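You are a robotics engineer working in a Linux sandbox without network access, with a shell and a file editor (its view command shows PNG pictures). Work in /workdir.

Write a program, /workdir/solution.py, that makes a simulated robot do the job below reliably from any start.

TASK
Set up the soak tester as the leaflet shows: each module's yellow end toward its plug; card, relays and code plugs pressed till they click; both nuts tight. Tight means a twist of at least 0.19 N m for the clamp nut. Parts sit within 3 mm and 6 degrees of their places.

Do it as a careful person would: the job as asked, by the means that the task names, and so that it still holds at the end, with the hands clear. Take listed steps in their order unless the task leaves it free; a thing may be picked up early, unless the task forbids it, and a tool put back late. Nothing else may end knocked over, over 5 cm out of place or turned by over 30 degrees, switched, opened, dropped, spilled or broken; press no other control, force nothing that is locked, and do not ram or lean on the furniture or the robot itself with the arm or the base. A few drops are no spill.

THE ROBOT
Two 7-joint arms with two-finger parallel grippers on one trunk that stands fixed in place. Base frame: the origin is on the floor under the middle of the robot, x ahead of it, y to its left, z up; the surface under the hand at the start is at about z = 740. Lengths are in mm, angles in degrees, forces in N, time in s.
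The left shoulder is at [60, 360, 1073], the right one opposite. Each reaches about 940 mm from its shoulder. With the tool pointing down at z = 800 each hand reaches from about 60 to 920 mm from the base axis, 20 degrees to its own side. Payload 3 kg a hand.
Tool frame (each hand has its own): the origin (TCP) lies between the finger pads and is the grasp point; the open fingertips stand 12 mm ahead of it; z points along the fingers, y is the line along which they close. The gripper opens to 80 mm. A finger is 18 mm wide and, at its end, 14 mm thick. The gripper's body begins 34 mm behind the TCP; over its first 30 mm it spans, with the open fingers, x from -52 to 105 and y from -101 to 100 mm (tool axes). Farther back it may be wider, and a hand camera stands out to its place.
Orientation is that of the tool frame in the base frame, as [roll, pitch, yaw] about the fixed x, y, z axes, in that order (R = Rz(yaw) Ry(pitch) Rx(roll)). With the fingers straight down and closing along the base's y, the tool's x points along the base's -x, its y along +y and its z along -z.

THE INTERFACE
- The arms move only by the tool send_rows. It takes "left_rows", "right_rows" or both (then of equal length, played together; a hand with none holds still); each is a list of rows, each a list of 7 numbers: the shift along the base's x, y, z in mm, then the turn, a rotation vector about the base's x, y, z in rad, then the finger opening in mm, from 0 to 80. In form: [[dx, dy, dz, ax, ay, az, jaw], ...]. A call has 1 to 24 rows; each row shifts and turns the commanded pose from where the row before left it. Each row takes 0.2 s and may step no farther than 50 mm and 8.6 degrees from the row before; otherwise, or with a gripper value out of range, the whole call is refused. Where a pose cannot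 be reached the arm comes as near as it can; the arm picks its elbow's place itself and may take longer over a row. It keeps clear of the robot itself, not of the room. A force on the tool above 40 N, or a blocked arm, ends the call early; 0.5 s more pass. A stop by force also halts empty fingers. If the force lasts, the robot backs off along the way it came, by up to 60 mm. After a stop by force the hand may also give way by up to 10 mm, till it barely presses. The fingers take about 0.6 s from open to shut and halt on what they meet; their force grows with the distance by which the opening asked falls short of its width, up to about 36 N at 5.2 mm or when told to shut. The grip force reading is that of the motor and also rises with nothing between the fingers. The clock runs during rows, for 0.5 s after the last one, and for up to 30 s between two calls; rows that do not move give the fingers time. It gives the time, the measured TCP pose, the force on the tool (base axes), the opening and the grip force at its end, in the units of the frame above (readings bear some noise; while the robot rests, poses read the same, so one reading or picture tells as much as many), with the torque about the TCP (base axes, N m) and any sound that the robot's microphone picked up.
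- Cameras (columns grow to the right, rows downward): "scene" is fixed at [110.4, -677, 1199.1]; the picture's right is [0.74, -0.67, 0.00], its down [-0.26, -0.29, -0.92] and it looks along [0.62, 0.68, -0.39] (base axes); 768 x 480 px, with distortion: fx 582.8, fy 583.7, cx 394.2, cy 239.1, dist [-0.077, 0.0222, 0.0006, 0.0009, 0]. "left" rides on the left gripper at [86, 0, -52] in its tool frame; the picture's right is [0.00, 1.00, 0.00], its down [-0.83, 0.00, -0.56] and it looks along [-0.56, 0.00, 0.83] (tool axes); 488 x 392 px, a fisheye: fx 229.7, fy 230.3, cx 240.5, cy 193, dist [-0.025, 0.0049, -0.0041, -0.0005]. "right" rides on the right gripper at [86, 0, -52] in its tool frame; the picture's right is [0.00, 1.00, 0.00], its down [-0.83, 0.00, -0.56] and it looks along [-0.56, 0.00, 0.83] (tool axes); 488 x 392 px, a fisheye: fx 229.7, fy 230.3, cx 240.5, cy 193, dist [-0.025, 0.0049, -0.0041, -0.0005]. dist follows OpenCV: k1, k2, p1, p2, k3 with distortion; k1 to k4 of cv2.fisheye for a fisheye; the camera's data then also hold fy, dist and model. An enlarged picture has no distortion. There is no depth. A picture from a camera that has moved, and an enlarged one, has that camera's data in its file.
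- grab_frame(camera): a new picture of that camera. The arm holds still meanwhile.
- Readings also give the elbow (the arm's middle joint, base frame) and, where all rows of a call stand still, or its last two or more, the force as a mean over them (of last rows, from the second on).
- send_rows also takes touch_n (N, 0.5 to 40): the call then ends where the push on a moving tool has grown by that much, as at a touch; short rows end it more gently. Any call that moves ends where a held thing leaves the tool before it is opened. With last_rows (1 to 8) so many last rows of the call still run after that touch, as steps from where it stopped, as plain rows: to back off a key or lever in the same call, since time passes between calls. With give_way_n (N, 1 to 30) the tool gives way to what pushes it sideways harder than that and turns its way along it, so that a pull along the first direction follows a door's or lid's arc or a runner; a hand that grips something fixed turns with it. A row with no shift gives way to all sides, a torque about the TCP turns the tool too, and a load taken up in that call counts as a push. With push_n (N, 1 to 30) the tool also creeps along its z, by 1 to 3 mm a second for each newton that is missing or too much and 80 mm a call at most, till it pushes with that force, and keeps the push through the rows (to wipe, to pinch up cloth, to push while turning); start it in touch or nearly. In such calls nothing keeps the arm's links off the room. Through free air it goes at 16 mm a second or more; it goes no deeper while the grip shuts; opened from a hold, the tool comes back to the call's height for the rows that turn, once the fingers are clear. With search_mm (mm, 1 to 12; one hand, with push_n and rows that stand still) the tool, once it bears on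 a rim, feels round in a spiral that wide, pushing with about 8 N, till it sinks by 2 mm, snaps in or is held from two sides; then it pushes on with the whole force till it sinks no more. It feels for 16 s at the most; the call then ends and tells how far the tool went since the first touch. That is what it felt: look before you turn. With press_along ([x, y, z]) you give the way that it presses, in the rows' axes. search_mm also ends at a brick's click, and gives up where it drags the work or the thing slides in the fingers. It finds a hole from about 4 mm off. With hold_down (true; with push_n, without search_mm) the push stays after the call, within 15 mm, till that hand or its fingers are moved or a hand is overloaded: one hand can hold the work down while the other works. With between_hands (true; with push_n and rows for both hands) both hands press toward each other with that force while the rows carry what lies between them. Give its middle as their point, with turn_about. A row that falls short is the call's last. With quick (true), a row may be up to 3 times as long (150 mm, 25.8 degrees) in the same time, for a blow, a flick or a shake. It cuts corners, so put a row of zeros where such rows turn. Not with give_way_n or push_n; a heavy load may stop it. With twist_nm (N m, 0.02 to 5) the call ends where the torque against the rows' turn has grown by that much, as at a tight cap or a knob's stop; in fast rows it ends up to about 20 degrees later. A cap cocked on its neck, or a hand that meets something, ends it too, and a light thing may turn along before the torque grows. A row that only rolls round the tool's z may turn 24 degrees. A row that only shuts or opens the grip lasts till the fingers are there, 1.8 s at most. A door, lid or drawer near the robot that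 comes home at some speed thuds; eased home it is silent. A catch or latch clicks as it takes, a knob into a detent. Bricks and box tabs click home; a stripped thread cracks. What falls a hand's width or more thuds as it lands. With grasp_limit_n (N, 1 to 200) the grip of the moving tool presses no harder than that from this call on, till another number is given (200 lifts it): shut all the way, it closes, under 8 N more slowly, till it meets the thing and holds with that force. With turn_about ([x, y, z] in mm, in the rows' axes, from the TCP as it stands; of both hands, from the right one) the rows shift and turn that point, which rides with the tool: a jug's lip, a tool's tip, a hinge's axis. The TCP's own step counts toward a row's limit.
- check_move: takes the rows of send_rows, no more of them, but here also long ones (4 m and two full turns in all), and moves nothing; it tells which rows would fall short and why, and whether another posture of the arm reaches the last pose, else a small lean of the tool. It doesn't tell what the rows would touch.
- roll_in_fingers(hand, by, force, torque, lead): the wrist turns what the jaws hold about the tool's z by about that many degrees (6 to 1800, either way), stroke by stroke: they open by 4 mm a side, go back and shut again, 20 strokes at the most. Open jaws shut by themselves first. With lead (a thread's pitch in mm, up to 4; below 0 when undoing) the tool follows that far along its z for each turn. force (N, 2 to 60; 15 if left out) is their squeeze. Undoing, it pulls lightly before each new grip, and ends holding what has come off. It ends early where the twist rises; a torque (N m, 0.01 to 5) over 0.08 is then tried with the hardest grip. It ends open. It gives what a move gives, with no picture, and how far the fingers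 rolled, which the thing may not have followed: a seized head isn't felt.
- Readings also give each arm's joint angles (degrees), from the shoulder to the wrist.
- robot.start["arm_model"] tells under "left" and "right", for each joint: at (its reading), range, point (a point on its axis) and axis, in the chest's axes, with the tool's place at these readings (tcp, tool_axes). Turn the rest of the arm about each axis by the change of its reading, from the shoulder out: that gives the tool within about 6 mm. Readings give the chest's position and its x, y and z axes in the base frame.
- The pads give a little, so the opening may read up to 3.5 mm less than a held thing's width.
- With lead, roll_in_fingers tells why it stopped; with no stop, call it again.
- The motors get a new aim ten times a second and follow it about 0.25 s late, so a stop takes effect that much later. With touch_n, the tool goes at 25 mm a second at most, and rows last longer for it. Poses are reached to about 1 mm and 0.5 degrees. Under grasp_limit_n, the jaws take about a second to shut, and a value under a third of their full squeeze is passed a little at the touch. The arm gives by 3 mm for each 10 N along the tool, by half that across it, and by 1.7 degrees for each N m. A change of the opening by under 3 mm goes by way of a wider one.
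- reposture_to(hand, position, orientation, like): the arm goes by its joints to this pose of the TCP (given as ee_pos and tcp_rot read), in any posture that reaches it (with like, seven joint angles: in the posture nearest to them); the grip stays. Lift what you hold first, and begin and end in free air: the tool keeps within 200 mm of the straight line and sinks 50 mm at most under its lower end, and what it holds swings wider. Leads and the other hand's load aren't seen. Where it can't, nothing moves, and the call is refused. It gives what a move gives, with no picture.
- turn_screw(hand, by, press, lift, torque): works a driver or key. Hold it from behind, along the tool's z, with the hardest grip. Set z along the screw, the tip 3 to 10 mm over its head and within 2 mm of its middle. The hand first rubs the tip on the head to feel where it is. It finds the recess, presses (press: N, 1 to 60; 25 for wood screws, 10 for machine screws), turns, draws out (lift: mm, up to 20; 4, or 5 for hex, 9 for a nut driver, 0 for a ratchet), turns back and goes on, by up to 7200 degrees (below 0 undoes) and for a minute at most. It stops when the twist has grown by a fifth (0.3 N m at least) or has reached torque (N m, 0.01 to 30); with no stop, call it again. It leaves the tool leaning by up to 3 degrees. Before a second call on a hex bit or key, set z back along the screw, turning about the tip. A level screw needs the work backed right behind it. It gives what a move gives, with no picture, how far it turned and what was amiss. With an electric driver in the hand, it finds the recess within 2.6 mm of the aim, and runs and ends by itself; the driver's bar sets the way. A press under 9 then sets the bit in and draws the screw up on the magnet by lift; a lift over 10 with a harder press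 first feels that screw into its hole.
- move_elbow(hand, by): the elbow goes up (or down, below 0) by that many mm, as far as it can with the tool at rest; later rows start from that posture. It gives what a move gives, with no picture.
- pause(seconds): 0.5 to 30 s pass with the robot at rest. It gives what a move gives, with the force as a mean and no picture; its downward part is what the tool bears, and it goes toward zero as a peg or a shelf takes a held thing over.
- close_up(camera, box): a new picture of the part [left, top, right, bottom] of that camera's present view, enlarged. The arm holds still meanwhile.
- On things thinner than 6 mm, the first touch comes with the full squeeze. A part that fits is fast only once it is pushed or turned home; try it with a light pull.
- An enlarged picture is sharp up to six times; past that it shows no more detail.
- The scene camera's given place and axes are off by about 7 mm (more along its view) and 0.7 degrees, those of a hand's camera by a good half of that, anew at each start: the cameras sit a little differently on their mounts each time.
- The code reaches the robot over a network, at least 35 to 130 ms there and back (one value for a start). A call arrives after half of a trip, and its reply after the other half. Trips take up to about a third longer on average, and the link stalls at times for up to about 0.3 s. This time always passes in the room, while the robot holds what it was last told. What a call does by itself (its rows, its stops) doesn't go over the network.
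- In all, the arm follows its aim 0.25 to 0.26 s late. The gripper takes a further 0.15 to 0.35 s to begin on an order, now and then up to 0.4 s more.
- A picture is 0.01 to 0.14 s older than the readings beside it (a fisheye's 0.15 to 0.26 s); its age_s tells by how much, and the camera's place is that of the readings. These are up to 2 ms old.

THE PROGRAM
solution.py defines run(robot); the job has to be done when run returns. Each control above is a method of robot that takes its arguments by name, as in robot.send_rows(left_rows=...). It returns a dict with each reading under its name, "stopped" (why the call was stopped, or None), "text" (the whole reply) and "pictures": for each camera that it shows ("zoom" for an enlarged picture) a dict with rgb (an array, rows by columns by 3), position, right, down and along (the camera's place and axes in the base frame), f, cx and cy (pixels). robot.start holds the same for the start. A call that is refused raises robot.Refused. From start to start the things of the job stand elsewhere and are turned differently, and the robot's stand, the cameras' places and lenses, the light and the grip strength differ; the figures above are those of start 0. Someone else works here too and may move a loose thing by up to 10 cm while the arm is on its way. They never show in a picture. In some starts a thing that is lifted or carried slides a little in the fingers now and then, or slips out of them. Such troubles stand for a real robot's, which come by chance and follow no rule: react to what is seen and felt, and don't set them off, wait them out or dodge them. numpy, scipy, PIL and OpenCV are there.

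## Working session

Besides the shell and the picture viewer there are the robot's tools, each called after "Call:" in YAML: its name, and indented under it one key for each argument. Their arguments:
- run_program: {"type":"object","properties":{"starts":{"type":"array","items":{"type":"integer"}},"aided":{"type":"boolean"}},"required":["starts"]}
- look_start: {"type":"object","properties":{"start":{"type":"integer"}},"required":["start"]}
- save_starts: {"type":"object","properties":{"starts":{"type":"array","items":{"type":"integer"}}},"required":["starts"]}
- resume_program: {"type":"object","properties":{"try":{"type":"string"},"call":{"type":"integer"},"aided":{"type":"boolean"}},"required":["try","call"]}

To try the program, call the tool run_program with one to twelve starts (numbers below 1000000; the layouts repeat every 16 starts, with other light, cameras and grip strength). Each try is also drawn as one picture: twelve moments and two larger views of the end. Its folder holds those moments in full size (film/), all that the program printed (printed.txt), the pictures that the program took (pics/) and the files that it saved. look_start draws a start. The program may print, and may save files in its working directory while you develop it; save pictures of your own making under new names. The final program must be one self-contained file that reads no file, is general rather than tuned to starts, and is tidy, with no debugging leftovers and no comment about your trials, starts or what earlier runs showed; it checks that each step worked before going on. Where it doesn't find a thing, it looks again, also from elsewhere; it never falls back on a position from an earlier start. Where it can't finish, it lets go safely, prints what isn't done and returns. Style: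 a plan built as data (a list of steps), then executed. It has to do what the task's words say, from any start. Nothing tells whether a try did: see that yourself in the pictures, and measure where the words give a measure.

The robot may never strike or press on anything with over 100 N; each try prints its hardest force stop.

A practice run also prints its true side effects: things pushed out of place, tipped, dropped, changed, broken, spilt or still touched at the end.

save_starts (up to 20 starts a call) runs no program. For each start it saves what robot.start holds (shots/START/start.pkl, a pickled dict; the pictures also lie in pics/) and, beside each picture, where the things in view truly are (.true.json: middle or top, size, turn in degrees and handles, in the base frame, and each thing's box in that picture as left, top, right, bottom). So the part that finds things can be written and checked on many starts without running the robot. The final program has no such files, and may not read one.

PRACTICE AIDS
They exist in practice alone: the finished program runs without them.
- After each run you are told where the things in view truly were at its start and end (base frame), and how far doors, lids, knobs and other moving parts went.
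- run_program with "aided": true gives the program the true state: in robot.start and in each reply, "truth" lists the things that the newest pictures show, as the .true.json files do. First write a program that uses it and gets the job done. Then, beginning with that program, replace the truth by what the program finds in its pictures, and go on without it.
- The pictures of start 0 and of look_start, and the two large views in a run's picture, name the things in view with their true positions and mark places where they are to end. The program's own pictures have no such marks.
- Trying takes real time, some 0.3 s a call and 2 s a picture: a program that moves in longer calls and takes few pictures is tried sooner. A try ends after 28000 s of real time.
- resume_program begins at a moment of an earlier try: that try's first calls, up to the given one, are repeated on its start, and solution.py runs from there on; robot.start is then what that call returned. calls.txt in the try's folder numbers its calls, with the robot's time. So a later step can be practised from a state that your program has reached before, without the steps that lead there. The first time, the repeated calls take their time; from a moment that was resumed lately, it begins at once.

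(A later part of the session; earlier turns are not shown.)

```bash
cd /workdir; sed -n 1,330p src/e_cell.py
```

```text
# ---------------------------------------------------------------- the work

@dataclass
class Step:
    """One item of the plan; its action is the name of a method of the cell."""
    action: str
    name: str
    kind: Kind
    seat: np.ndarray


NUT_SEATS = (('left', shift(STUD_X, STUD_Y, 34)), ('right', shift(STUD_X, -STUD_Y, 34)))
PLAN = ([Step('install', f'socket {n}', SOCKET, shift(0, y)) for n, y in enumerate(CHANNELS, 1)]
        + [Step('install', f'module {n}', MODULE, shift(0, y, 8.2)) for n, y in enumerate(CHANNELS, 1)]
        + [Step('install', 'card', CARD, shift(SLOT_X, 0, 2.5))]
        + [Step('install', f'relay {n}', RELAY, shift(RELAY_X, y)) for n, y in enumerate(CHANNELS, 1)]
        + [Step('install', kind.name, kind, shift(PLUG_X, y)) for kind, y in zip(PLUGS, CHANNELS)]
        + [Step('install', 'clamp bar', BAR, shift(STUD_X))]
        + [Step('install', f'{side} nut', NUT, seat) for side, seat in NUT_SEATS]
        + [Step('tighten', f'{side} nut', NUT, seat) for side, seat in NUT_SEATS[::-1]])

ATTEMPTS, CARRIES = 10, 7
HAND_OVER_COST = 14.0
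SEARCH = ((0, 0), (1.1, 0), (-1.1, 0), (0, 0.9), (0, -0.9), (2.2, 0), (-2.2, 0),
          (1.2, 1.1), (-1.2, -1.1), (1.2, -1.1), (-1.2, 1.1), (3.3, 0), (-3.3, 0))
NUT_LEAD, NUT_TORQUES = 1.25, (0.34, 0.28, 0.24, 0.24)
SURVEYS = (((-100, 130, 226), (-100, 330, 226)),
           ((-60, 50, 200), (-60, 240, 200), (-70, 440, 200)),
           ((-140, 90, 260), (-140, 390, 260)))


@dataclass
class Load:
    """A part in the fingers: its pose in the tool's frame, how well it fitted that, and the opening."""
    leg: Leg
    held: np.ndarray
    share: float
    width: float


def sits(kind, pose, seat):
    """Whether a part at this pose is in its seat."""
    offs = [inverse(seat) @ pose @ turn(z=yaw) for yaw in kind.turns]
    return any(np.hypot(*off[:2, 3]) < 2 and off[2, 3] < 1.3
               and (tilt_of(off) if kind is NUT else np.linalg.norm(turn_of(off))) < 3.5 for off in offs)


class Cell:
    """The two arms and what is known of the things on the bench."""

    def __init__(self, robot):
        self.arms = [Arm(robot, 'left'), Arm(robot, 'right')]
        self.parts, self.holder, self.leaflet = [], [], []
        self.busy, self.load, self.lost_near = None, None, {}

    def solids(self, without=None):
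        return (TESTER + self.holder + self.leaflet
                + [box.at(part.pose) for part in self.parts if part is not without for box in part.kind.solids])

    def by_colour(self, without=None):
        """The blocks of the known things, by the colours that they may show."""
        known = defaultdict(lambda: [Box(box.pose, box.half + 14) for box in self.leaflet])
        known['green'] += [PLATE]
        for colour in ('black', 'dark'):
            known[colour] += TESTER[1:] + self.holder
        for part in self.parts:
            for colour in PAINT[part.kind] if part is not without else ():
                known[colour].append(part.kind.box.at(part.pose))
        return known

    def loose(self, kind):
        return [part for part in self.parts if part.kind is kind and not part.seated]

    def missing(self, kind):
        return (sum(step.kind is kind and step.action == 'install' for step in PLAN)
                - sum(part.kind is kind for part in self.parts))

    def lose(self, part, pose):
        """Forgets a part whose pose is no longer sure, but for where to look for it."""
        self.parts.remove(part)
        self.lost_near[part.kind] = part.kind.middle(pose)

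    # ---- moving about

    def park(self, arm):
        place = [480, 470 * arm.side, 1020]
        goal = inverse(arm.frame) @ tool_pose(place)
        with suppress(OutOfReach):
            arm.move(shift(z=max(0, goal[2, 3] - 160 - arm.aim[2, 3])) @ arm.aim, goal, step=45)
        if arm.twisted() or gap(arm.aim, goal) > 10:
            log('  REPOSTURE', arm.name, arm.reading('joint angles').round())  #DBG
            arm.command('reposture_to', hand=arm.name, position=place, orientation=[180, 0, 180], like=list(POSTURE))
            arm.restart()

    def use(self, arm):
        """One arm works at a time; the other waits at the side."""
        if self.busy and (self.busy is not arm or arm.twisted()):
            self.park(self.busy)
        self.busy = arm

    def travel(self, arm, goal, jaw=None):
        """Goes up, across and down; a load is carried no higher than it has to be."""
        load = self.load
        solids = self.solids(load and load.leg.part)
        opening = load.width if load else max(arm.reading('width'), jaw or 0)
        if jaw and room_for_hand(arm.aim, opening, solids) < 4:
            arm.move(shift(z=45) @ arm.aim, step=20)
        start = arm.aim

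        def clear(stops, berth):
            return all(room_for_hand(pose, opening, solids, berth + 1) > berth
                       and (not load or room_for_part(load.leg.part.kind, pose @ load.held, solids, 7) > 6)
                       for a, b in zip(stops, stops[1:]) for pose in
                       arm.between(a, b, np.linspace(0, 1, int(max(gap(a, b) / 8, angle_between(a, b) / 4)) + 2)))

        def way(height, corner):
            a, b = (shift(z=max(0, height - pose[2, 3])) @ pose for pose in (start, goal))
            if not corner:
                return [a, b]
            middle = arm.between(a, b, [0.5])[0]
            middle[:2, 3] = (a[0, 3], b[1, 3]) if a[0, 3] < b[0, 3] else (b[0, 3], a[1, 3])
            return [a, middle, b]

        if not load and gap(start, goal) < 150 and clear([start, goal], 6):
            arm.move(goal, step=25, jaw=jaw)
            return
        lowest = min(start[2, 3], goal[2, 3])
        if load and gap(start, goal) > 30:
            lowest = max(lowest, BENCH + 24 + goal[2, 3] - load.leg.part.kind.corners(goal @ load.held)[:, 2].min())
        for height, corner in product(np.arange(lowest, 240, 6), (False, True) if load else (False,)):
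            stops = way(height, corner)
            if clear(stops, 6 if load else 20):
                break
        else:
            stops = way(140, False)
        stops = [start, *stops, goal]
        arm.move(*(b for a, b in zip(stops, stops[1:]) if gap(a, b) > 0.1 or b is goal),
                 step=25 if load else 40, jaw=jaw)

    # ---- looking

    def prepare(self):
        """Each hand finds the tester and learns its camera's place and its fingers' reach."""
        for arm in self.arms:
            self.park(arm)
        for arm in self.arms:
            self.use(arm)
            for x, y in ((680, 110), (640, 0), (680, 250), (600, 150)):
                arm.move(tool_pose([x, y * arm.side, 980]))
                arm.gain = bench_gain(arm.picture())
                tester = find_tester(arm.picture())
                if tester is not None:
                    break
            else:
                raise Trouble('the tester is not to be seen')
            arm.work_in(tester)
            for attempt in range(3):
                try:
                    calibrate(arm)
                    gauge_fingers(arm)
                    break
                except Trouble:
                    if attempt == 2:
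                        raise
                    arm.move(shift(z=60) @ arm.aim, step=20)

    def survey(self, round_number=0):
        """Looks the bench over with both hands and notes the upright loose parts anew. Returns the views."""
        seen, wide = [], []
        for arm in sorted(self.arms, key=lambda a: a is not self.busy):
            self.use(arm)
            zooms = []
            for x, y, z in SURVEYS[round_number % len(SURVEYS)]:
                self.travel(arm, tool_pose([x, y * arm.side, z]), jaw=80)
                wide.append(arm.picture())
                zooms += [arm.close_up(prism(rect(middle, y * arm.side, depth, 270), BENCH), 0)
                          for middle, depth in ((-140, 200), (60, 240))]
            seen.append((zooms, wide[-len(zooms) // 2:]))
        self.leaflet = self.leaflet or [box for box in [find_leaflet(wide)] if box]
        before = [part for part in self.parts if not (part.seated or part.astray)]
        self.parts = [part for part in self.parts if part.seated]
        dump('survey', 'bar', [v for zooms, whole in seen for v in zooms + whole], [(p.kind.name, p.pose) for p in before + self.parts])  #DBG
        for kind in KINDS:
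            level = BENCH + (6 if kind is CARD else 0)
            solids = [PLATE] + [box.at(part.pose) for part in self.parts for box in part.kind.solids]
            solids += self.holder * (kind is not CARD)
            last_seen = [part.pose for part in before if part.kind is kind]
            found = [f for zooms, whole in seen if self.missing(kind)
                     for f in recognise(zooms + whole * (kind is BAR), kind, level, solids, last_seen)]
            for f in distinct(found, kind)[:self.missing(kind)]:
                self.parts.append(Part(kind, f.pose))
                if kind is CARD and CARD not in self.lost_near:
                    self.holder = [HOLDER.at(shift(*f.pose[:3, 3]) @ turn(z=yaw_of(f.pose)))]
        log('survey', round_number, {k.name: self.missing(k) for k in KINDS if self.missing(k)}, [b.pose[:2, 3] for b in self.leaflet])  #DBG
        return [view for zooms, _ in seen for view in zooms]

    def take_stock(self, kind, round_number):
        """Surveys the bench, and looks closely at whatever may be a lost part of this kind."""
        for part in self.loose(kind):
            if part.astray:
                self.lose(part, part.pose)
        undisturbed = [part.pose for part in self.loose(kind)]
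        views = self.survey(round_number)
        near = [self.lost_near[kind]] if kind in self.lost_near else []
        for part in self.loose(kind):
            if near and all(gap(part.pose, pose) > 3 for pose in undisturbed):
                self.review(part)
        if not self.missing(kind):
            return
        spots = []
        for spot, _ in sorted(odd_patches(views, kind, self.by_colour()),
                              key=lambda patch: patch[1] + sum(np.linalg.norm(patch[0] - p) for p in near) / 80):
            if all(np.linalg.norm(spot - other) > max(kind.size) for other in spots):
                spots.append(spot)
        log('  odd', near, spots[:6])  #DBG
        for spot in spots[:3] + near:
            pose = self.examine(kind, spot) if self.missing(kind) else None
            if pose is not None:
                self.parts.append(Part(kind, pose))

    def look_round(self, point, size):
        """Close views of a spot from four sides, by the hand that gets the farthest round it."""
        solids, best = self.solids(), (np.inf, None, [])
        for arm in self.arms:
            options = []
            for yaw, lean, ahead, back in product(range(-135, 136, 45), (0, 15, 30), (0, 40, 80), (0, 50)):
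                tool = tool_pose(point, yaw, lean) @ shift(-ahead, 0, -70 - 0.8 * min(size, 120) - back)
                ray = (tool @ MOUNT)[:3, 3] - point
                ray /= np.linalg.norm(ray)
                if ray[2] > 0.57 and arm.reaches(tool, 700) and room_for_hand(tool, 80, solids, 21) > 20:
                    options.append((tool, ray, back / 250))
            chosen = sorted(options, key=lambda option: option[1][2] - option[2])[-1:]
            while len(chosen) < min(4, len(options)):
                chosen.append(min(options, key=lambda option: max(option[1] @ c[1] for c in chosen) + option[2]))
            bunching = sum(a[1] @ b[1] for a, b in combinations(chosen, 2)) - 0.1 * (arm is self.busy)
            if len(chosen) == 4 and bunching < best[0]:
                best = (bunching, arm, [option[0] for option in chosen])
        _, arm, tools = best
        views = []
        for tool in sorted(tools, key=lambda tool: arm.stretch(tool)[1]):
            self.use(arm)
            with suppress(OutOfReach):
                self.travel(arm, tool, jaw=80)
            views.append(arm.close_up(prism(circle(*point[:2], size + 24), point[2]), 14))
        return views

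    def examine(self, kind, point, part=None):
        """The pose of a part that lies anyhow near a point, or None if no new one is there."""
        views, solids = self.look_round(point, max(kind.size)), self.solids(part)
        dump('examine', kind.name, views, (point, [(p.kind.name, p.pose) for p in self.parts if p is not part]))  #DBG
        pose = locate(views, kind, point, self.by_colour(part), solids) if views else None
        log(' ->', None if pose is None else (kind.middle(pose), pose[2, :3], round(yaw_of(pose))), 'call', CALLS[0])  #DBG
        if pose is None or any(box.distance(kind.middle(pose)[None])[0] < -1 for box in solids):
            return None
        return pose

    def review(self, part):
        """Sees which way up a part lies that may have tumbled."""
        pose = self.examine(part.kind, part.kind.middle(part.pose), part)
        part.pose = part.pose if pose is None else pose

    def viewpoints(self, arm, kind, pose, hover, solids):
        """Two poses over the hover pose from which the part is seen from well apart."""
        corners = kind.corners(pose)
        axes, rays = turn(z=yaw_of(hover @ DOWN)), []
        for ahead, aside, up in product((-20, 10, 40, 70), (0, 50, -50), np.array([35, 70]) + 0.4 * max(kind.size)):
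            tool = shift(*apply(axes, [ahead, aside, up])) @ hover
            lens = arm.lens(tool)
            if (arm.reaches(tool) and lens.inside(lens.project(corners), 12).all()
                    and room_for_hand(tool, 80, solids, 16) > 15):
                ray = lens.eye - corners.mean(0)
                rays.append((tool, ray / np.linalg.norm(ray)))
        if len(rays) < 2:
            return [shift(z=up) @ hover for up in (90, 45)]
        last = (hover @ MOUNT)[:3, 3] - corners.mean(0)
        last /= np.linalg.norm(last)
        a, b = min(combinations(rays, 2), key=lambda p: max(p[0][1] @ p[1][1], p[0][1] @ last, p[1][1] @ last)
                   - 0.05 * max(p[0][1][2], p[1][1][2]))
        return sorted((a[0], b[0]), key=lambda tool: -tool[2, 3])

    def measure(self, views, part, pose, reaches):
        """The pose of a part that lies about, from close views."""
        kind = part.kind
        lean = 0.15 if kind is not CARD and angle_between(part.pose, levelled(kind, part.pose)) < 1.5 else 3
        yaw = 0.01 if kind is NUT and abs(pose[2, 2]) > 0.99 else 15
        spread = (6, 6, 1 if len(views) > 1 else 0.1, lean, lean, yaw)
        found = max((fit(views, kind, pose, spread, reaches[k:], self.solids(part)) for k in range(len(reaches) - 1)),
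                    key=lambda found: found.count)
        log('  seen', len(views), (found.pose - pose)[:3, 3], round(found.share, 2), round(found.last_share, 2), 'z', round(found.pose[2, 3], 1))  #DBG
        doubtful = found.share < 0.7 and kind is not BAR and coloured(views[0], kind, found.pose) < 0.15
        if doubtful or found.share < 0.55 or found.last_share < 0.42:
            dump('miss', kind.name, views, pose)  #DBG
            raise Trouble(f'the {kind.name} is not where it was')
        return found.pose

    def look_in_hand(self, view, part, held, reaches=(4, 2, 1, 0.6, 0.4), pivoting=False):
        """The part's pose in the tool's frame. One view doesn't tell its distance, so it is taken to
        have slid straight up or down, unless it may have turned between the pads too."""
        about = view.tool if part.kind is BAR else view.tool @ held @ part.kind.box.pose
        axes = shift(*about[:3, 3]) @ turn(z=yaw_of(view.tool @ DOWN))
        spread = (1, 0.5, 3, 0.3, 6, 0.7) if pivoting or part.kind is BAR else (0.02, 0.5, 3, 0.3, 0.02, 0.5)
        found = fit([view], part.kind, view.tool @ held, spread, reaches, self.solids(part), axes)
        return replace(found, pose=inverse(view.tool) @ found.pose)

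    # ---- choosing the way

    def toward_seat(self, parts, step):
        """The next carry of one of these parts: straight to the seat, or to a spot for a better grip."""
        best, bound = None, np.inf
        parts = [part for part in parts if tilt_of(part.pose) < 30]
        for part in parts:
            leg = best_leg(self.arms, part, step.seat, self.solids(part), True, bound)
            best, bound = (leg, leg.cost) if leg else (best, bound)
        if not parts or step.kind is CARD or bound < HAND_OVER_COST:
            return best
        for spot in free_spots(step.kind, self.solids(), (-120, step.seat[1, 3] / 2 + 40 * (step.kind is not NUT))):
            second = best_leg(self.arms, Part(step.kind, spot), step.seat, self.solids(), True, bound - HAND_OVER_COST)
            for part in parts if second else ():
                rest = second.cost + HAND_OVER_COST
                leg = best_leg(self.arms, part, spot, self.solids(part), False, 2 * (bound - rest))
                best, bound = (leg, leg.cost / 2 + rest) if leg else (best, bound)
        return best

    def from_lying(self, part, step):
        """The next carry of a part that has fallen over or is hemmed in; it has to be able to go on from there."""
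        kind, solids = part.kind, self.solids(part)
        leg = flat_card_leg(self.arms, part, step.seat, solids) if kind is CARD else None
        if leg:
```

```bash
cd /workdir; sed -n 331,630p src/e_cell.py; cat src/dev_fault.py src/dev_run.py src/dev_rec.py
```

```text
            return leg
        legs = list(islice(righting_legs(self.arms, part, solids), 24))
        for leg in legs:
            after = Part(kind, grounded(kind, levelled(kind, leg.goal)))
            if kind is CARD and after.pose[2, 0] < 0:
                onward = flat_card_leg(self.arms, after, step.seat, solids)
            else:
                onward = not after.astray or next(righting_legs(self.arms, after, solids), None)
            if onward:
                return leg
        return legs[0] if legs else None

    def choose(self, step):
        """The next carry for a step. A part that has gone astray comes first, since it may be in the way."""
        loose = self.loose(step.kind)
        for parts in [[part] for part in loose if part.astray] + [[part for part in loose if not part.astray]]:
            leg = self.toward_seat(parts, step)
            for part in parts:
                leg = leg or self.from_lying(part, step)
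            if leg:
                return leg
        raise Trouble(f'no {step.kind.name} is within reach')

    # ---- taking and putting

    def take(self, leg):
        """Looks at the part from three sides, grips it and lifts it clear."""
        arm, part, grip, pose = leg.arm, leg.part, leg.grip, leg.start
        kind, solids = part.kind, self.solids(part)
        self.use(arm)
        rise = grip.back(pose, kind.corners(pose)[:, 2].max() + TIP + 14 - (pose @ grip.tool)[2, 3])
        first, second = self.viewpoints(arm, kind, pose, rise @ pose @ grip.tool, solids)
        self.travel(arm, first, jaw=80)
        views = [arm.close_up(kind.corners(pose), 14)]
        pose = self.measure(views, part, pose, (6, 3, 1.5, 0.7))
        self.travel(arm, second)
        views.append(arm.close_up(kind.corners(pose)))
        pose = self.measure(views, part, pose, (3, 1.5, 0.7))
        arm.set_jaw(grip.width + leg.play)
        self.travel(arm, rise @ pose @ grip.tool)
        views.append(arm.close_up(kind.corners(pose)))
        part.pose = pose = self.measure(views, part, pose, (1.5, 0.8, 0.5, 0.4))
        arm.move(shift(z=arm.overhang) @ pose @ grip.tool, step=6, touch_n=8)
        width = arm.set_jaw(0)
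        if not grip.width - 5 < width < grip.width + 2:
            raise Trouble(f'the fingers did not close on the {kind.name}')
        view = arm.close_up(kind.corners(pose), 6)
        held = grip.centred(inverse(view.tool) @ pose)
        found = self.look_in_hand(view, part, held)
        log('  grip', width, (view.tool @ (found.pose - held))[:3, 3], turn_of(found.pose @ inverse(held)), round(found.share, 2))  #DBG
        dump('take', kind.name, views + [view], pose)  #DBG
        self.load = Load(leg, found.pose, found.share, width)
        arm.move(shift(z=16 if kind is CARD or part.astray else 8) @ arm.aim, step=5)

    def check_load(self):
        """Makes sure that the part is still in the fingers, and notes how it has slid there."""
        load = self.load
        arm, part = load.leg.arm, load.leg.part
        if abs(arm.reading('width') - load.width) > 3:
            raise Trouble(f'the {part.kind.name} has left the fingers')
        view = arm.close_up(part.kind.corners(arm.pose @ load.held), 20)
        now = self.look_in_hand(view, part, load.held, (1, 0.6, 0.4))
        if now.share < 0.85 * load.share:
            slid = [inverse(view.tool) @ shift(z=-depth) @ view.tool @ load.held for depth in (0, 3, 6)]
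            fits = [self.look_in_hand(view, part, held, (2.5, 1.5, 1, 0.6, 0.4)) for held in slid]
            now = max([now, *fits], key=lambda found: found.count)
        if now.share < 0.65 * load.share or part.kind is CARD and load.leg.grip.rough:
            log('  PIVOT?', round(now.share, 2))  #DBG
            now = self.look_in_hand(view, part, now.pose, pivoting=True)
        log('  hand', (view.tool @ (now.pose - load.held))[:3, 3], turn_of(now.pose @ inverse(load.held)), round(now.share, 2), arm.reading('width'))  #DBG
        dump('hand', part.kind.name, [view], view.tool @ load.held)  #DBG
        if now.share > 0.6 * load.share:
            load.held = now.pose

    def height_over(self, goal):
        return (self.load.leg.arm.pose @ self.load.held)[2, 3] - goal[2, 3]

    def let_go(self, goal):
        """Opens the fingers a little and draws the hand up."""
        load, self.load = self.load, None
        arm, part = load.leg.arm, load.leg.part
        arm.set_jaw(load.width + 5)
        part.pose = goal
        arm.move(load.leg.grip.back(goal, np.ptp(part.kind.corners(goal)[:, 2]) + 18) @ arm.aim, step=8)

    def set_down(self, goal):
        """Puts the load on the bench; let go at a slant, it tips onto a face."""
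        load = self.load
        arm, part = load.leg.arm, load.leg.part
        height = 16 if part.kind is CARD else 9
        self.travel(arm, shift(z=height) @ goal @ inverse(load.held))
        self.check_load()
        arm.move(shift(z=height - 2) @ goal @ inverse(load.held), step=3)
        arm.feel(height + 4, 3)
        log('  down', round(self.height_over(goal), 2), arm.reading('joint angles').round())  #DBG
        self.let_go(goal)
        if part.astray:
            part.pose = grounded(part.kind, levelled(part.kind, goal))

    def guide_in(self, seat):
        """Lowers the load onto its guides, trying round about if it lands beside them."""
        load = self.load
        arm, kind = load.leg.arm, load.leg.part.kind
        how, solids = HANDLING[kind], self.solids(load.leg.part)
        tool = seat @ inverse(load.held)
        release = next((lift for lift in np.arange(0, how.drop, 0.25)
                        if room_for_hand(shift(z=lift - arm.overhang) @ tool, load.width + 5, solids) > 0.7), how.drop)
        for n, across in enumerate(SEARCH):
            if n % 3 == 2:
                self.check_load()
                tool = seat @ inverse(load.held)
            aim = shift(*apply(turn(z=yaw_of(tool @ DOWN)), [*across, 0])) @ tool
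            for height in (5, 3.5, 2)[n > 0:]:
                arm.move(shift(z=how.entry + height) @ aim, step=2)
            log('  over', across, (arm.pose - aim)[:2, 3], end='')  #DBG
            arm.feel(how.entry + 2 - (release - 0.5 if release else -3), 10 if how.clicks else 8)
            log(' left', round(self.height_over(seat), 2), 'of', release, (arm.pose - aim)[:2, 3], arm.reading('wrist_force'), arm.heard)  #DBG
            if 'snap' in arm.heard or self.height_over(seat) < max(min(release + 1, how.entry - 1.4), how.entry - 3):
                return release
            arm.move(shift(z=how.entry + 4 - self.height_over(seat)) @ arm.aim, step=2)
        raise Trouble(f'the {kind.name} does not go in')

    def press_home(self, seat):
        arm = self.load.leg.arm
        for force in (15, 22, 30):
            if 'snap' not in arm.heard:
                arm.feel(self.height_over(seat) + 0.7 * force, force)
                log('  press', force, round(self.height_over(seat), 2), arm.heard)  #DBG
        if 'snap' not in arm.heard:
            raise Trouble('no click was heard')

    def screw_on(self, seat):
        """Sets the nut on its stud, turns it till the thread has caught, and runs it down."""
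        load = self.load
        arm = load.leg.arm
        yaws = arm.stroke(seat @ inverse(load.held))
        for height, step in ((8, 40), (5, 2), (3.5, 2), (2, 2)):
            arm.move(shift(z=HANDLING[NUT].entry + height) @ seat @ turn(z=yaws[0]) @ inverse(load.held), step=step)
        arm.feel(9, 4)
        log('  on stud', round(self.height_over(seat), 2), (arm.pose @ load.held - seat)[:2, 3], arm.reading('wrist_force'), CALLS[0], yaws[0], yaws[-1])  #DBG
        arm.play([arm.aim @ turn(z=yaws[0] - yaw) for yaw in yaws], push_n=5)
        arm.restart()
        log('  caught', round(self.height_over(seat), 2), (arm.pose @ load.held - seat)[:2, 3], arm.reading('wrist_force'), arm.reply['stopped'])  #DBG
        for _ in range(6):
            arm.command('roll_in_fingers', hand=arm.name, by=1500, force=20, torque=0.15, lead=NUT_LEAD)
            arm.restart()
            log('  roll', round(self.height_over(seat), 2), arm.reply['stopped'], arm.reply['fingers rolled'], arm.reply['strokes'], arm.reading('width'), arm.heard)  #DBG
            if arm.reading('width') < NUT.size[0] - 5:
                raise Trouble('the nut has left its stud')
            if arm.reply['stopped'] and self.height_over(seat) < 2.5:
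                break
        arm.jaw = load.width = NUT.size[0] + 10

    def inspect(self, arm, part):
        """Looks from two sides whether a part lies as it should."""
        kind, seat, solids = part.kind, part.pose, self.solids(part)
        views = [arm.close_up(kind.corners(seat), 12)]
        self.travel(arm, self.viewpoints(arm, kind, seat, arm.aim, solids)[1])
        views.append(arm.close_up(kind.corners(seat), 12))
        found = fit(views, kind, seat, (2, 2, 2, 4, 4, 0.01 if kind is NUT else 4), (3, 1.5, 0.8, 0.5), solids)
        log('  seated', (inverse(seat) @ found.pose)[:3, 3], turn_of(inverse(seat) @ found.pose), round(found.share, 2))  #DBG
        dump('seated', kind.name, views, seat)  #DBG
        if found.share < 0.5 or not sits(kind, found.pose, seat):
            self.lose(part, seat)
            raise Trouble(f'the {kind.name} does not lie right')

    def put_in(self, seat):
        """Puts the load in its place and makes sure that it sits there."""
        load = self.load
        arm, part, how = load.leg.arm, load.leg.part, HANDLING[load.leg.part.kind]
        self.travel(arm, shift(z=how.entry + 8) @ seat @ inverse(load.held))
        self.check_load()
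        arm.heard = ''
        if part.kind is NUT:
            self.screw_on(seat)
        else:
            release = self.guide_in(seat)
            if how.clicks:
                self.press_home(seat)
            elif self.height_over(seat) > release + 1:
                arm.feel(self.height_over(seat) - release + 6, 12)
                log('  more', round(self.height_over(seat), 2))  #DBG
        part.seated = how.clicks
        self.let_go(seat)
        if not how.clicks:
            self.inspect(arm, part)
            part.seated = True

    def put_back(self):
        """Puts the load down where it came from, or else on a free spot."""
        load = self.load
        arm, part, grip = load.leg.arm, load.leg.part, load.leg.grip
        kind, solids = part.kind, self.solids(part)
        if over_plate((arm.pose @ load.held)[:3, 3]):
            arm.move(shift(z=HANDLING[kind].entry + 8) @ arm.aim, step=4)
        places = places_to_lie(arm, kind, grip, best_way_to_lie(kind, grip)[1], solids, arm.aim[:2, 3])
        self.set_down(next(places, part.pose) if part.astray else part.pose)

    def recover(self):
        """After trouble: gets the hand empty and clear."""
        arm, load = self.busy, self.load
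        arm.play([arm.aim] * 3)
        if load and abs(arm.reading('width') - load.width) < 3:
            self.put_back()
            self.lose(load.leg.part, load.leg.part.pose)
            return
        if load:
            log('LOST', load.leg.part.kind.name, 'from', load.leg.start[:3, 3], 'stop', arm.aim[:3, 3], 'call', CALLS[0], arm.heard)  #DBG
            self.lose(load.leg.part, arm.pose @ load.held)
        self.load = None
        arm.set_jaw(arm.reading('width') + 6)
        with suppress(OutOfReach):
            arm.move(shift(z=max(0, 90 - arm.aim[2, 3])) @ arm.aim, step=10)

    # ---- the steps of the plan

    def install(self, step):
        """Brings a part to its seat, in as many carries as it takes."""
        for _ in range(CARRIES):
            for part in self.parts:
                if part.kind is step.kind and sits(step.kind, part.pose, step.seat):
                    part.seated = part.seated or not HANDLING[step.kind].clicks
                    if part.seated:
                        return
            leg = self.choose(step)
            log(step.name, 'call', CALLS[0], leg.arm.name, 'final' if leg.final else f'via {leg.goal[:2, 3]} {leg.goal[2, :3]}', round(leg.cost, 1), leg.start[:2, 3], round(yaw_of(leg.start)), 'grip', leg.grip.width, leg.grip.tool[:3, 3], turn_of(leg.grip.tool @ DOWN).round())  #DBG
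            self.take(leg)
            if leg.final:
                self.put_in(leg.goal)
                return
            self.set_down(leg.goal)
            if tilt_of(leg.goal) > 1 or tilt_of(leg.start) > 30:
                self.review(leg.part)
        raise Trouble(f'the {step.kind.name} does not come to stand')

    def tighten(self, step):
        """Turns a nut that is down with the hardest grip, until the wrist feels enough twist."""
        arm = max(self.arms, key=lambda arm: arm.side * step.seat[1, 3])
        start = step.seat @ tool_pose((0, 0, 16), 30 - 50 * arm.side)
        self.use(arm)
        self.travel(arm, shift(z=30) @ start, jaw=NUT.size[0] + 12)
        for torque in NUT_TORQUES:
            arm.move(start, step=6, touch_n=8)
            if abs(arm.set_jaw(0) - NUT.size[0]) > 4:
                raise Trouble('the nut is not on its stud')
            twists = []
            for _ in range(3):
                arm.play([arm.aim])
                twists.append(arm.reading('wrist_torque')[2])
            stopped = arm.play([start @ turn(z=3 * k) for k in range(1, 25)],
                               twist_nm=max(torque - float(np.mean(twists)), 0.1))
            log('  twist', torque, np.round(twists, 2), stopped and stopped[:90], arm.reading('wrist_torque')[2], arm.reading('grasp_force'), arm.heard)  #DBG
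            arm.set_jaw(NUT.size[0] + 12)
            if stopped and 'torque' in stopped:
                arm.move(shift(z=45) @ arm.aim, step=8)
                return
        raise Trouble('the nut does not come tight')

    def carry_out(self, step):
        """Does one step of the plan, in several attempts if need be."""
        for attempt in range(ATTEMPTS):
            try:
                if attempt:
                    self.recover()
                    self.take_stock(step.kind, attempt - 1)
                getattr(self, step.action)(step)
                return
            except Trouble as trouble:
                print(f'{step.name}: {str(trouble)[:110]}')
                log('TROUBLE call', CALLS[0], self.busy.pose[:3, 3], self.busy.heard, self.busy.reading('joint angles').round())  #DBG
                if attempt > 4:  #DBG
                    break  #DBG
        raise Trouble(f'{step.name}: given up')

    def stand_down(self):
        """Puts down what is held and takes the hands out of the way."""
        for action in (self.recover, lambda: self.park(self.busy)) if self.busy else ():
            try:
                action()
            except Trouble as trouble:
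                print(trouble)


def run(robot):
    cell, left_to_do = Cell(robot), list(PLAN)
    try:
        cell.prepare()
        cell.survey()
        while left_to_do:
            cell.carry_out(left_to_do[0])
            del left_to_do[0]
    except Trouble as trouble:
        print(trouble)
        print('not done:', ', '.join(f'{step.action} {step.name}' for step in left_to_do))
    cell.stand_down()


FAULT = {'socket': 0.2, 'module': 0.3, 'card': 0.9, 'relay': 0.3, 'clamp bar': 0.0, 'nut': 0.4}
def run(robot):
    robot = Rec(robot)
    cell = Cell(robot)
    cell.prepare()
    cell.survey()
    rng = np.random.default_rng(int(abs(cell.arms[0].correction[0, 3]) * 1e6))
    real_travel, dropped = cell.travel, []
    def travel(arm, goal, jaw=None):
        load = cell.load
        if not load or rng.random() > FAULT.get(load.leg.part.kind.name, 0.4) * 0.25 ** dropped.count(step.name):
            return real_travel(arm, goal, jaw)
        dropped.append(step.name)
        real = arm.move; got = []
        arm.move = lambda *goals, **kw: got.extend(goals)
        real_travel(arm, goal); del arm.move
        poses = arm.path(got, 25); k = int(rng.integers(min(2, len(poses) - 1), max(len(poses) - 1, 3)))
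        axes = arm.frame[:3, :3]; poses = poses[:min(k + 4, len(poses))]
        if len(poses) > 24: arm.play(poses[:-24]); k -= len(poses) - 24; poses = poses[-24:]
        rows = [np.r_[axes @ (b - a)[:3, 3], axes @ np.radians(turn_of(b @ inverse(a))), 0 if i < k else load.width + 3] for i, (a, b) in enumerate(zip([arm.aim, *poses], poses))]
        arm.command('send_rows', **{f'{arm.name}_rows': np.round(rows, 5).tolist()}); arm.restart()
        arm.set_jaw(load.width + 6)
        raise Trouble('test drop')
    cell.travel = travel
    try:
        for step in PLAN[SKIP:]:
            keep(cell)
            cell.carry_out(step)
    except Trouble as trouble:
        print('NOT DONE', trouble)
    cell.stand_down()


def run(robot):
    robot = Rec(robot)
    cell = resumed(robot)
    try:
        if cell is None:
            cell = Cell(robot)
            cell.prepare()
            cell.survey()
        for step in PLAN[SKIP:]:
            keep(cell)
            cell.carry_out(step)
    except Trouble as trouble:
        print('NOT DONE', trouble)
    cell.stand_down()


# ---- development recorder
import pickle as _pk, zlib as _zl
np.set_printoptions(precision=2, suppress=True, linewidth=200)
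CALLS = [0]
_LOG = open('log.txt', 'w'); _DUMP = open('dump.pkl', 'wb'); _PICS = {}
def log(*a, **k): print(*a, **k, file=_LOG, flush=True)
_print = print
def print(*a, **k):
    _print(*a, **k)
    if 'file' not in k: _print('!!', *a, file=_LOG, flush=True)
def dump(tag, name, views, pose):
    _pk.dump((tag, name, [(v.data['call'], v.camera, v.tool, v.opening, v.gain) for v in views], pose), _DUMP); _DUMP.flush()
class Rec:
    def __init__(s, robot):
        s._r = robot; s.start = robot.start; s.Refused = robot.Refused; s._f = open('rec.pkl', 'wb'); s._save('start', {}, robot.start)
    def _save(s, name, kw, r):
        for p in r.get('pictures', {}).values(): p['call'] = CALLS[0]
        r = dict(r); r['pictures'] = {k: {**p, 'rgb': cv2.imencode('.jpg', np.asarray(p['rgb']), [cv2.IMWRITE_JPEG_QUALITY, 97, cv2.IMWRITE_JPEG_SAMPLING_FACTOR, cv2.IMWRITE_JPEG_SAMPLING_FACTOR_444])[1]} for k, p in r.get('pictures', {}).items()}
        _pk.dump((name, kw, r), s._f); s._f.flush()
    def __getattr__(s, name):
        f = getattr(s._r, name)
        def call(**kw):
            r = f(**kw); CALLS[0] += 1; s._save(name, kw, r); return r
        return call

RESUME = None
SKIP = 0
_STATES = open('states.pkl', 'wb')
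def keep(cell):
    arms = [{k: v for k, v in vars(a).items() if k != 'robot'} for a in cell.arms]
    for a in arms:
        a['reply'] = {k: v for k, v in a['reply'].items() if k != 'pictures'}
        a['first_picture'] = {**a['first_picture'], 'rgb': np.zeros_like(a['first_picture']['rgb'])}
    box = lambda bs: [(b.pose, b.half, b.radius) for b in bs]
    st = dict(call=CALLS[0], arms=arms, parts=[(p.kind.name, {k: v for k, v in vars(p).items() if k != 'kind'}) for p in cell.parts], holder=box(cell.holder), leaflet=box(cell.leaflet), busy=cell.arms.index(cell.busy))
    _pk.dump((CALLS[0], _zl.compress(_pk.dumps(st))), _STATES); _STATES.flush()
def resumed(robot):
    if RESUME is None: return None
    import base64
    st = _pk.loads(_zl.decompress(base64.b64decode(RESUME)))
    real = Arm.__init__; Arm.__init__ = lambda s, r, n: None
    cell = Cell(robot); Arm.__init__ = real
    for a, d in zip(cell.arms, st['arms']): vars(a).update(d); a.robot = robot
    names = {k.name: k for k in KINDS}
    cell.parts = [Part(names[n], **d) for n, d in st['parts']]
    cell.holder = [Box(*b) for b in st['holder']]; cell.leaflet = [Box(*b) for b in st['leaflet']]; cell.busy = cell.arms[st['busy']]
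    log('resumed at', st['call'])
    return cell
```

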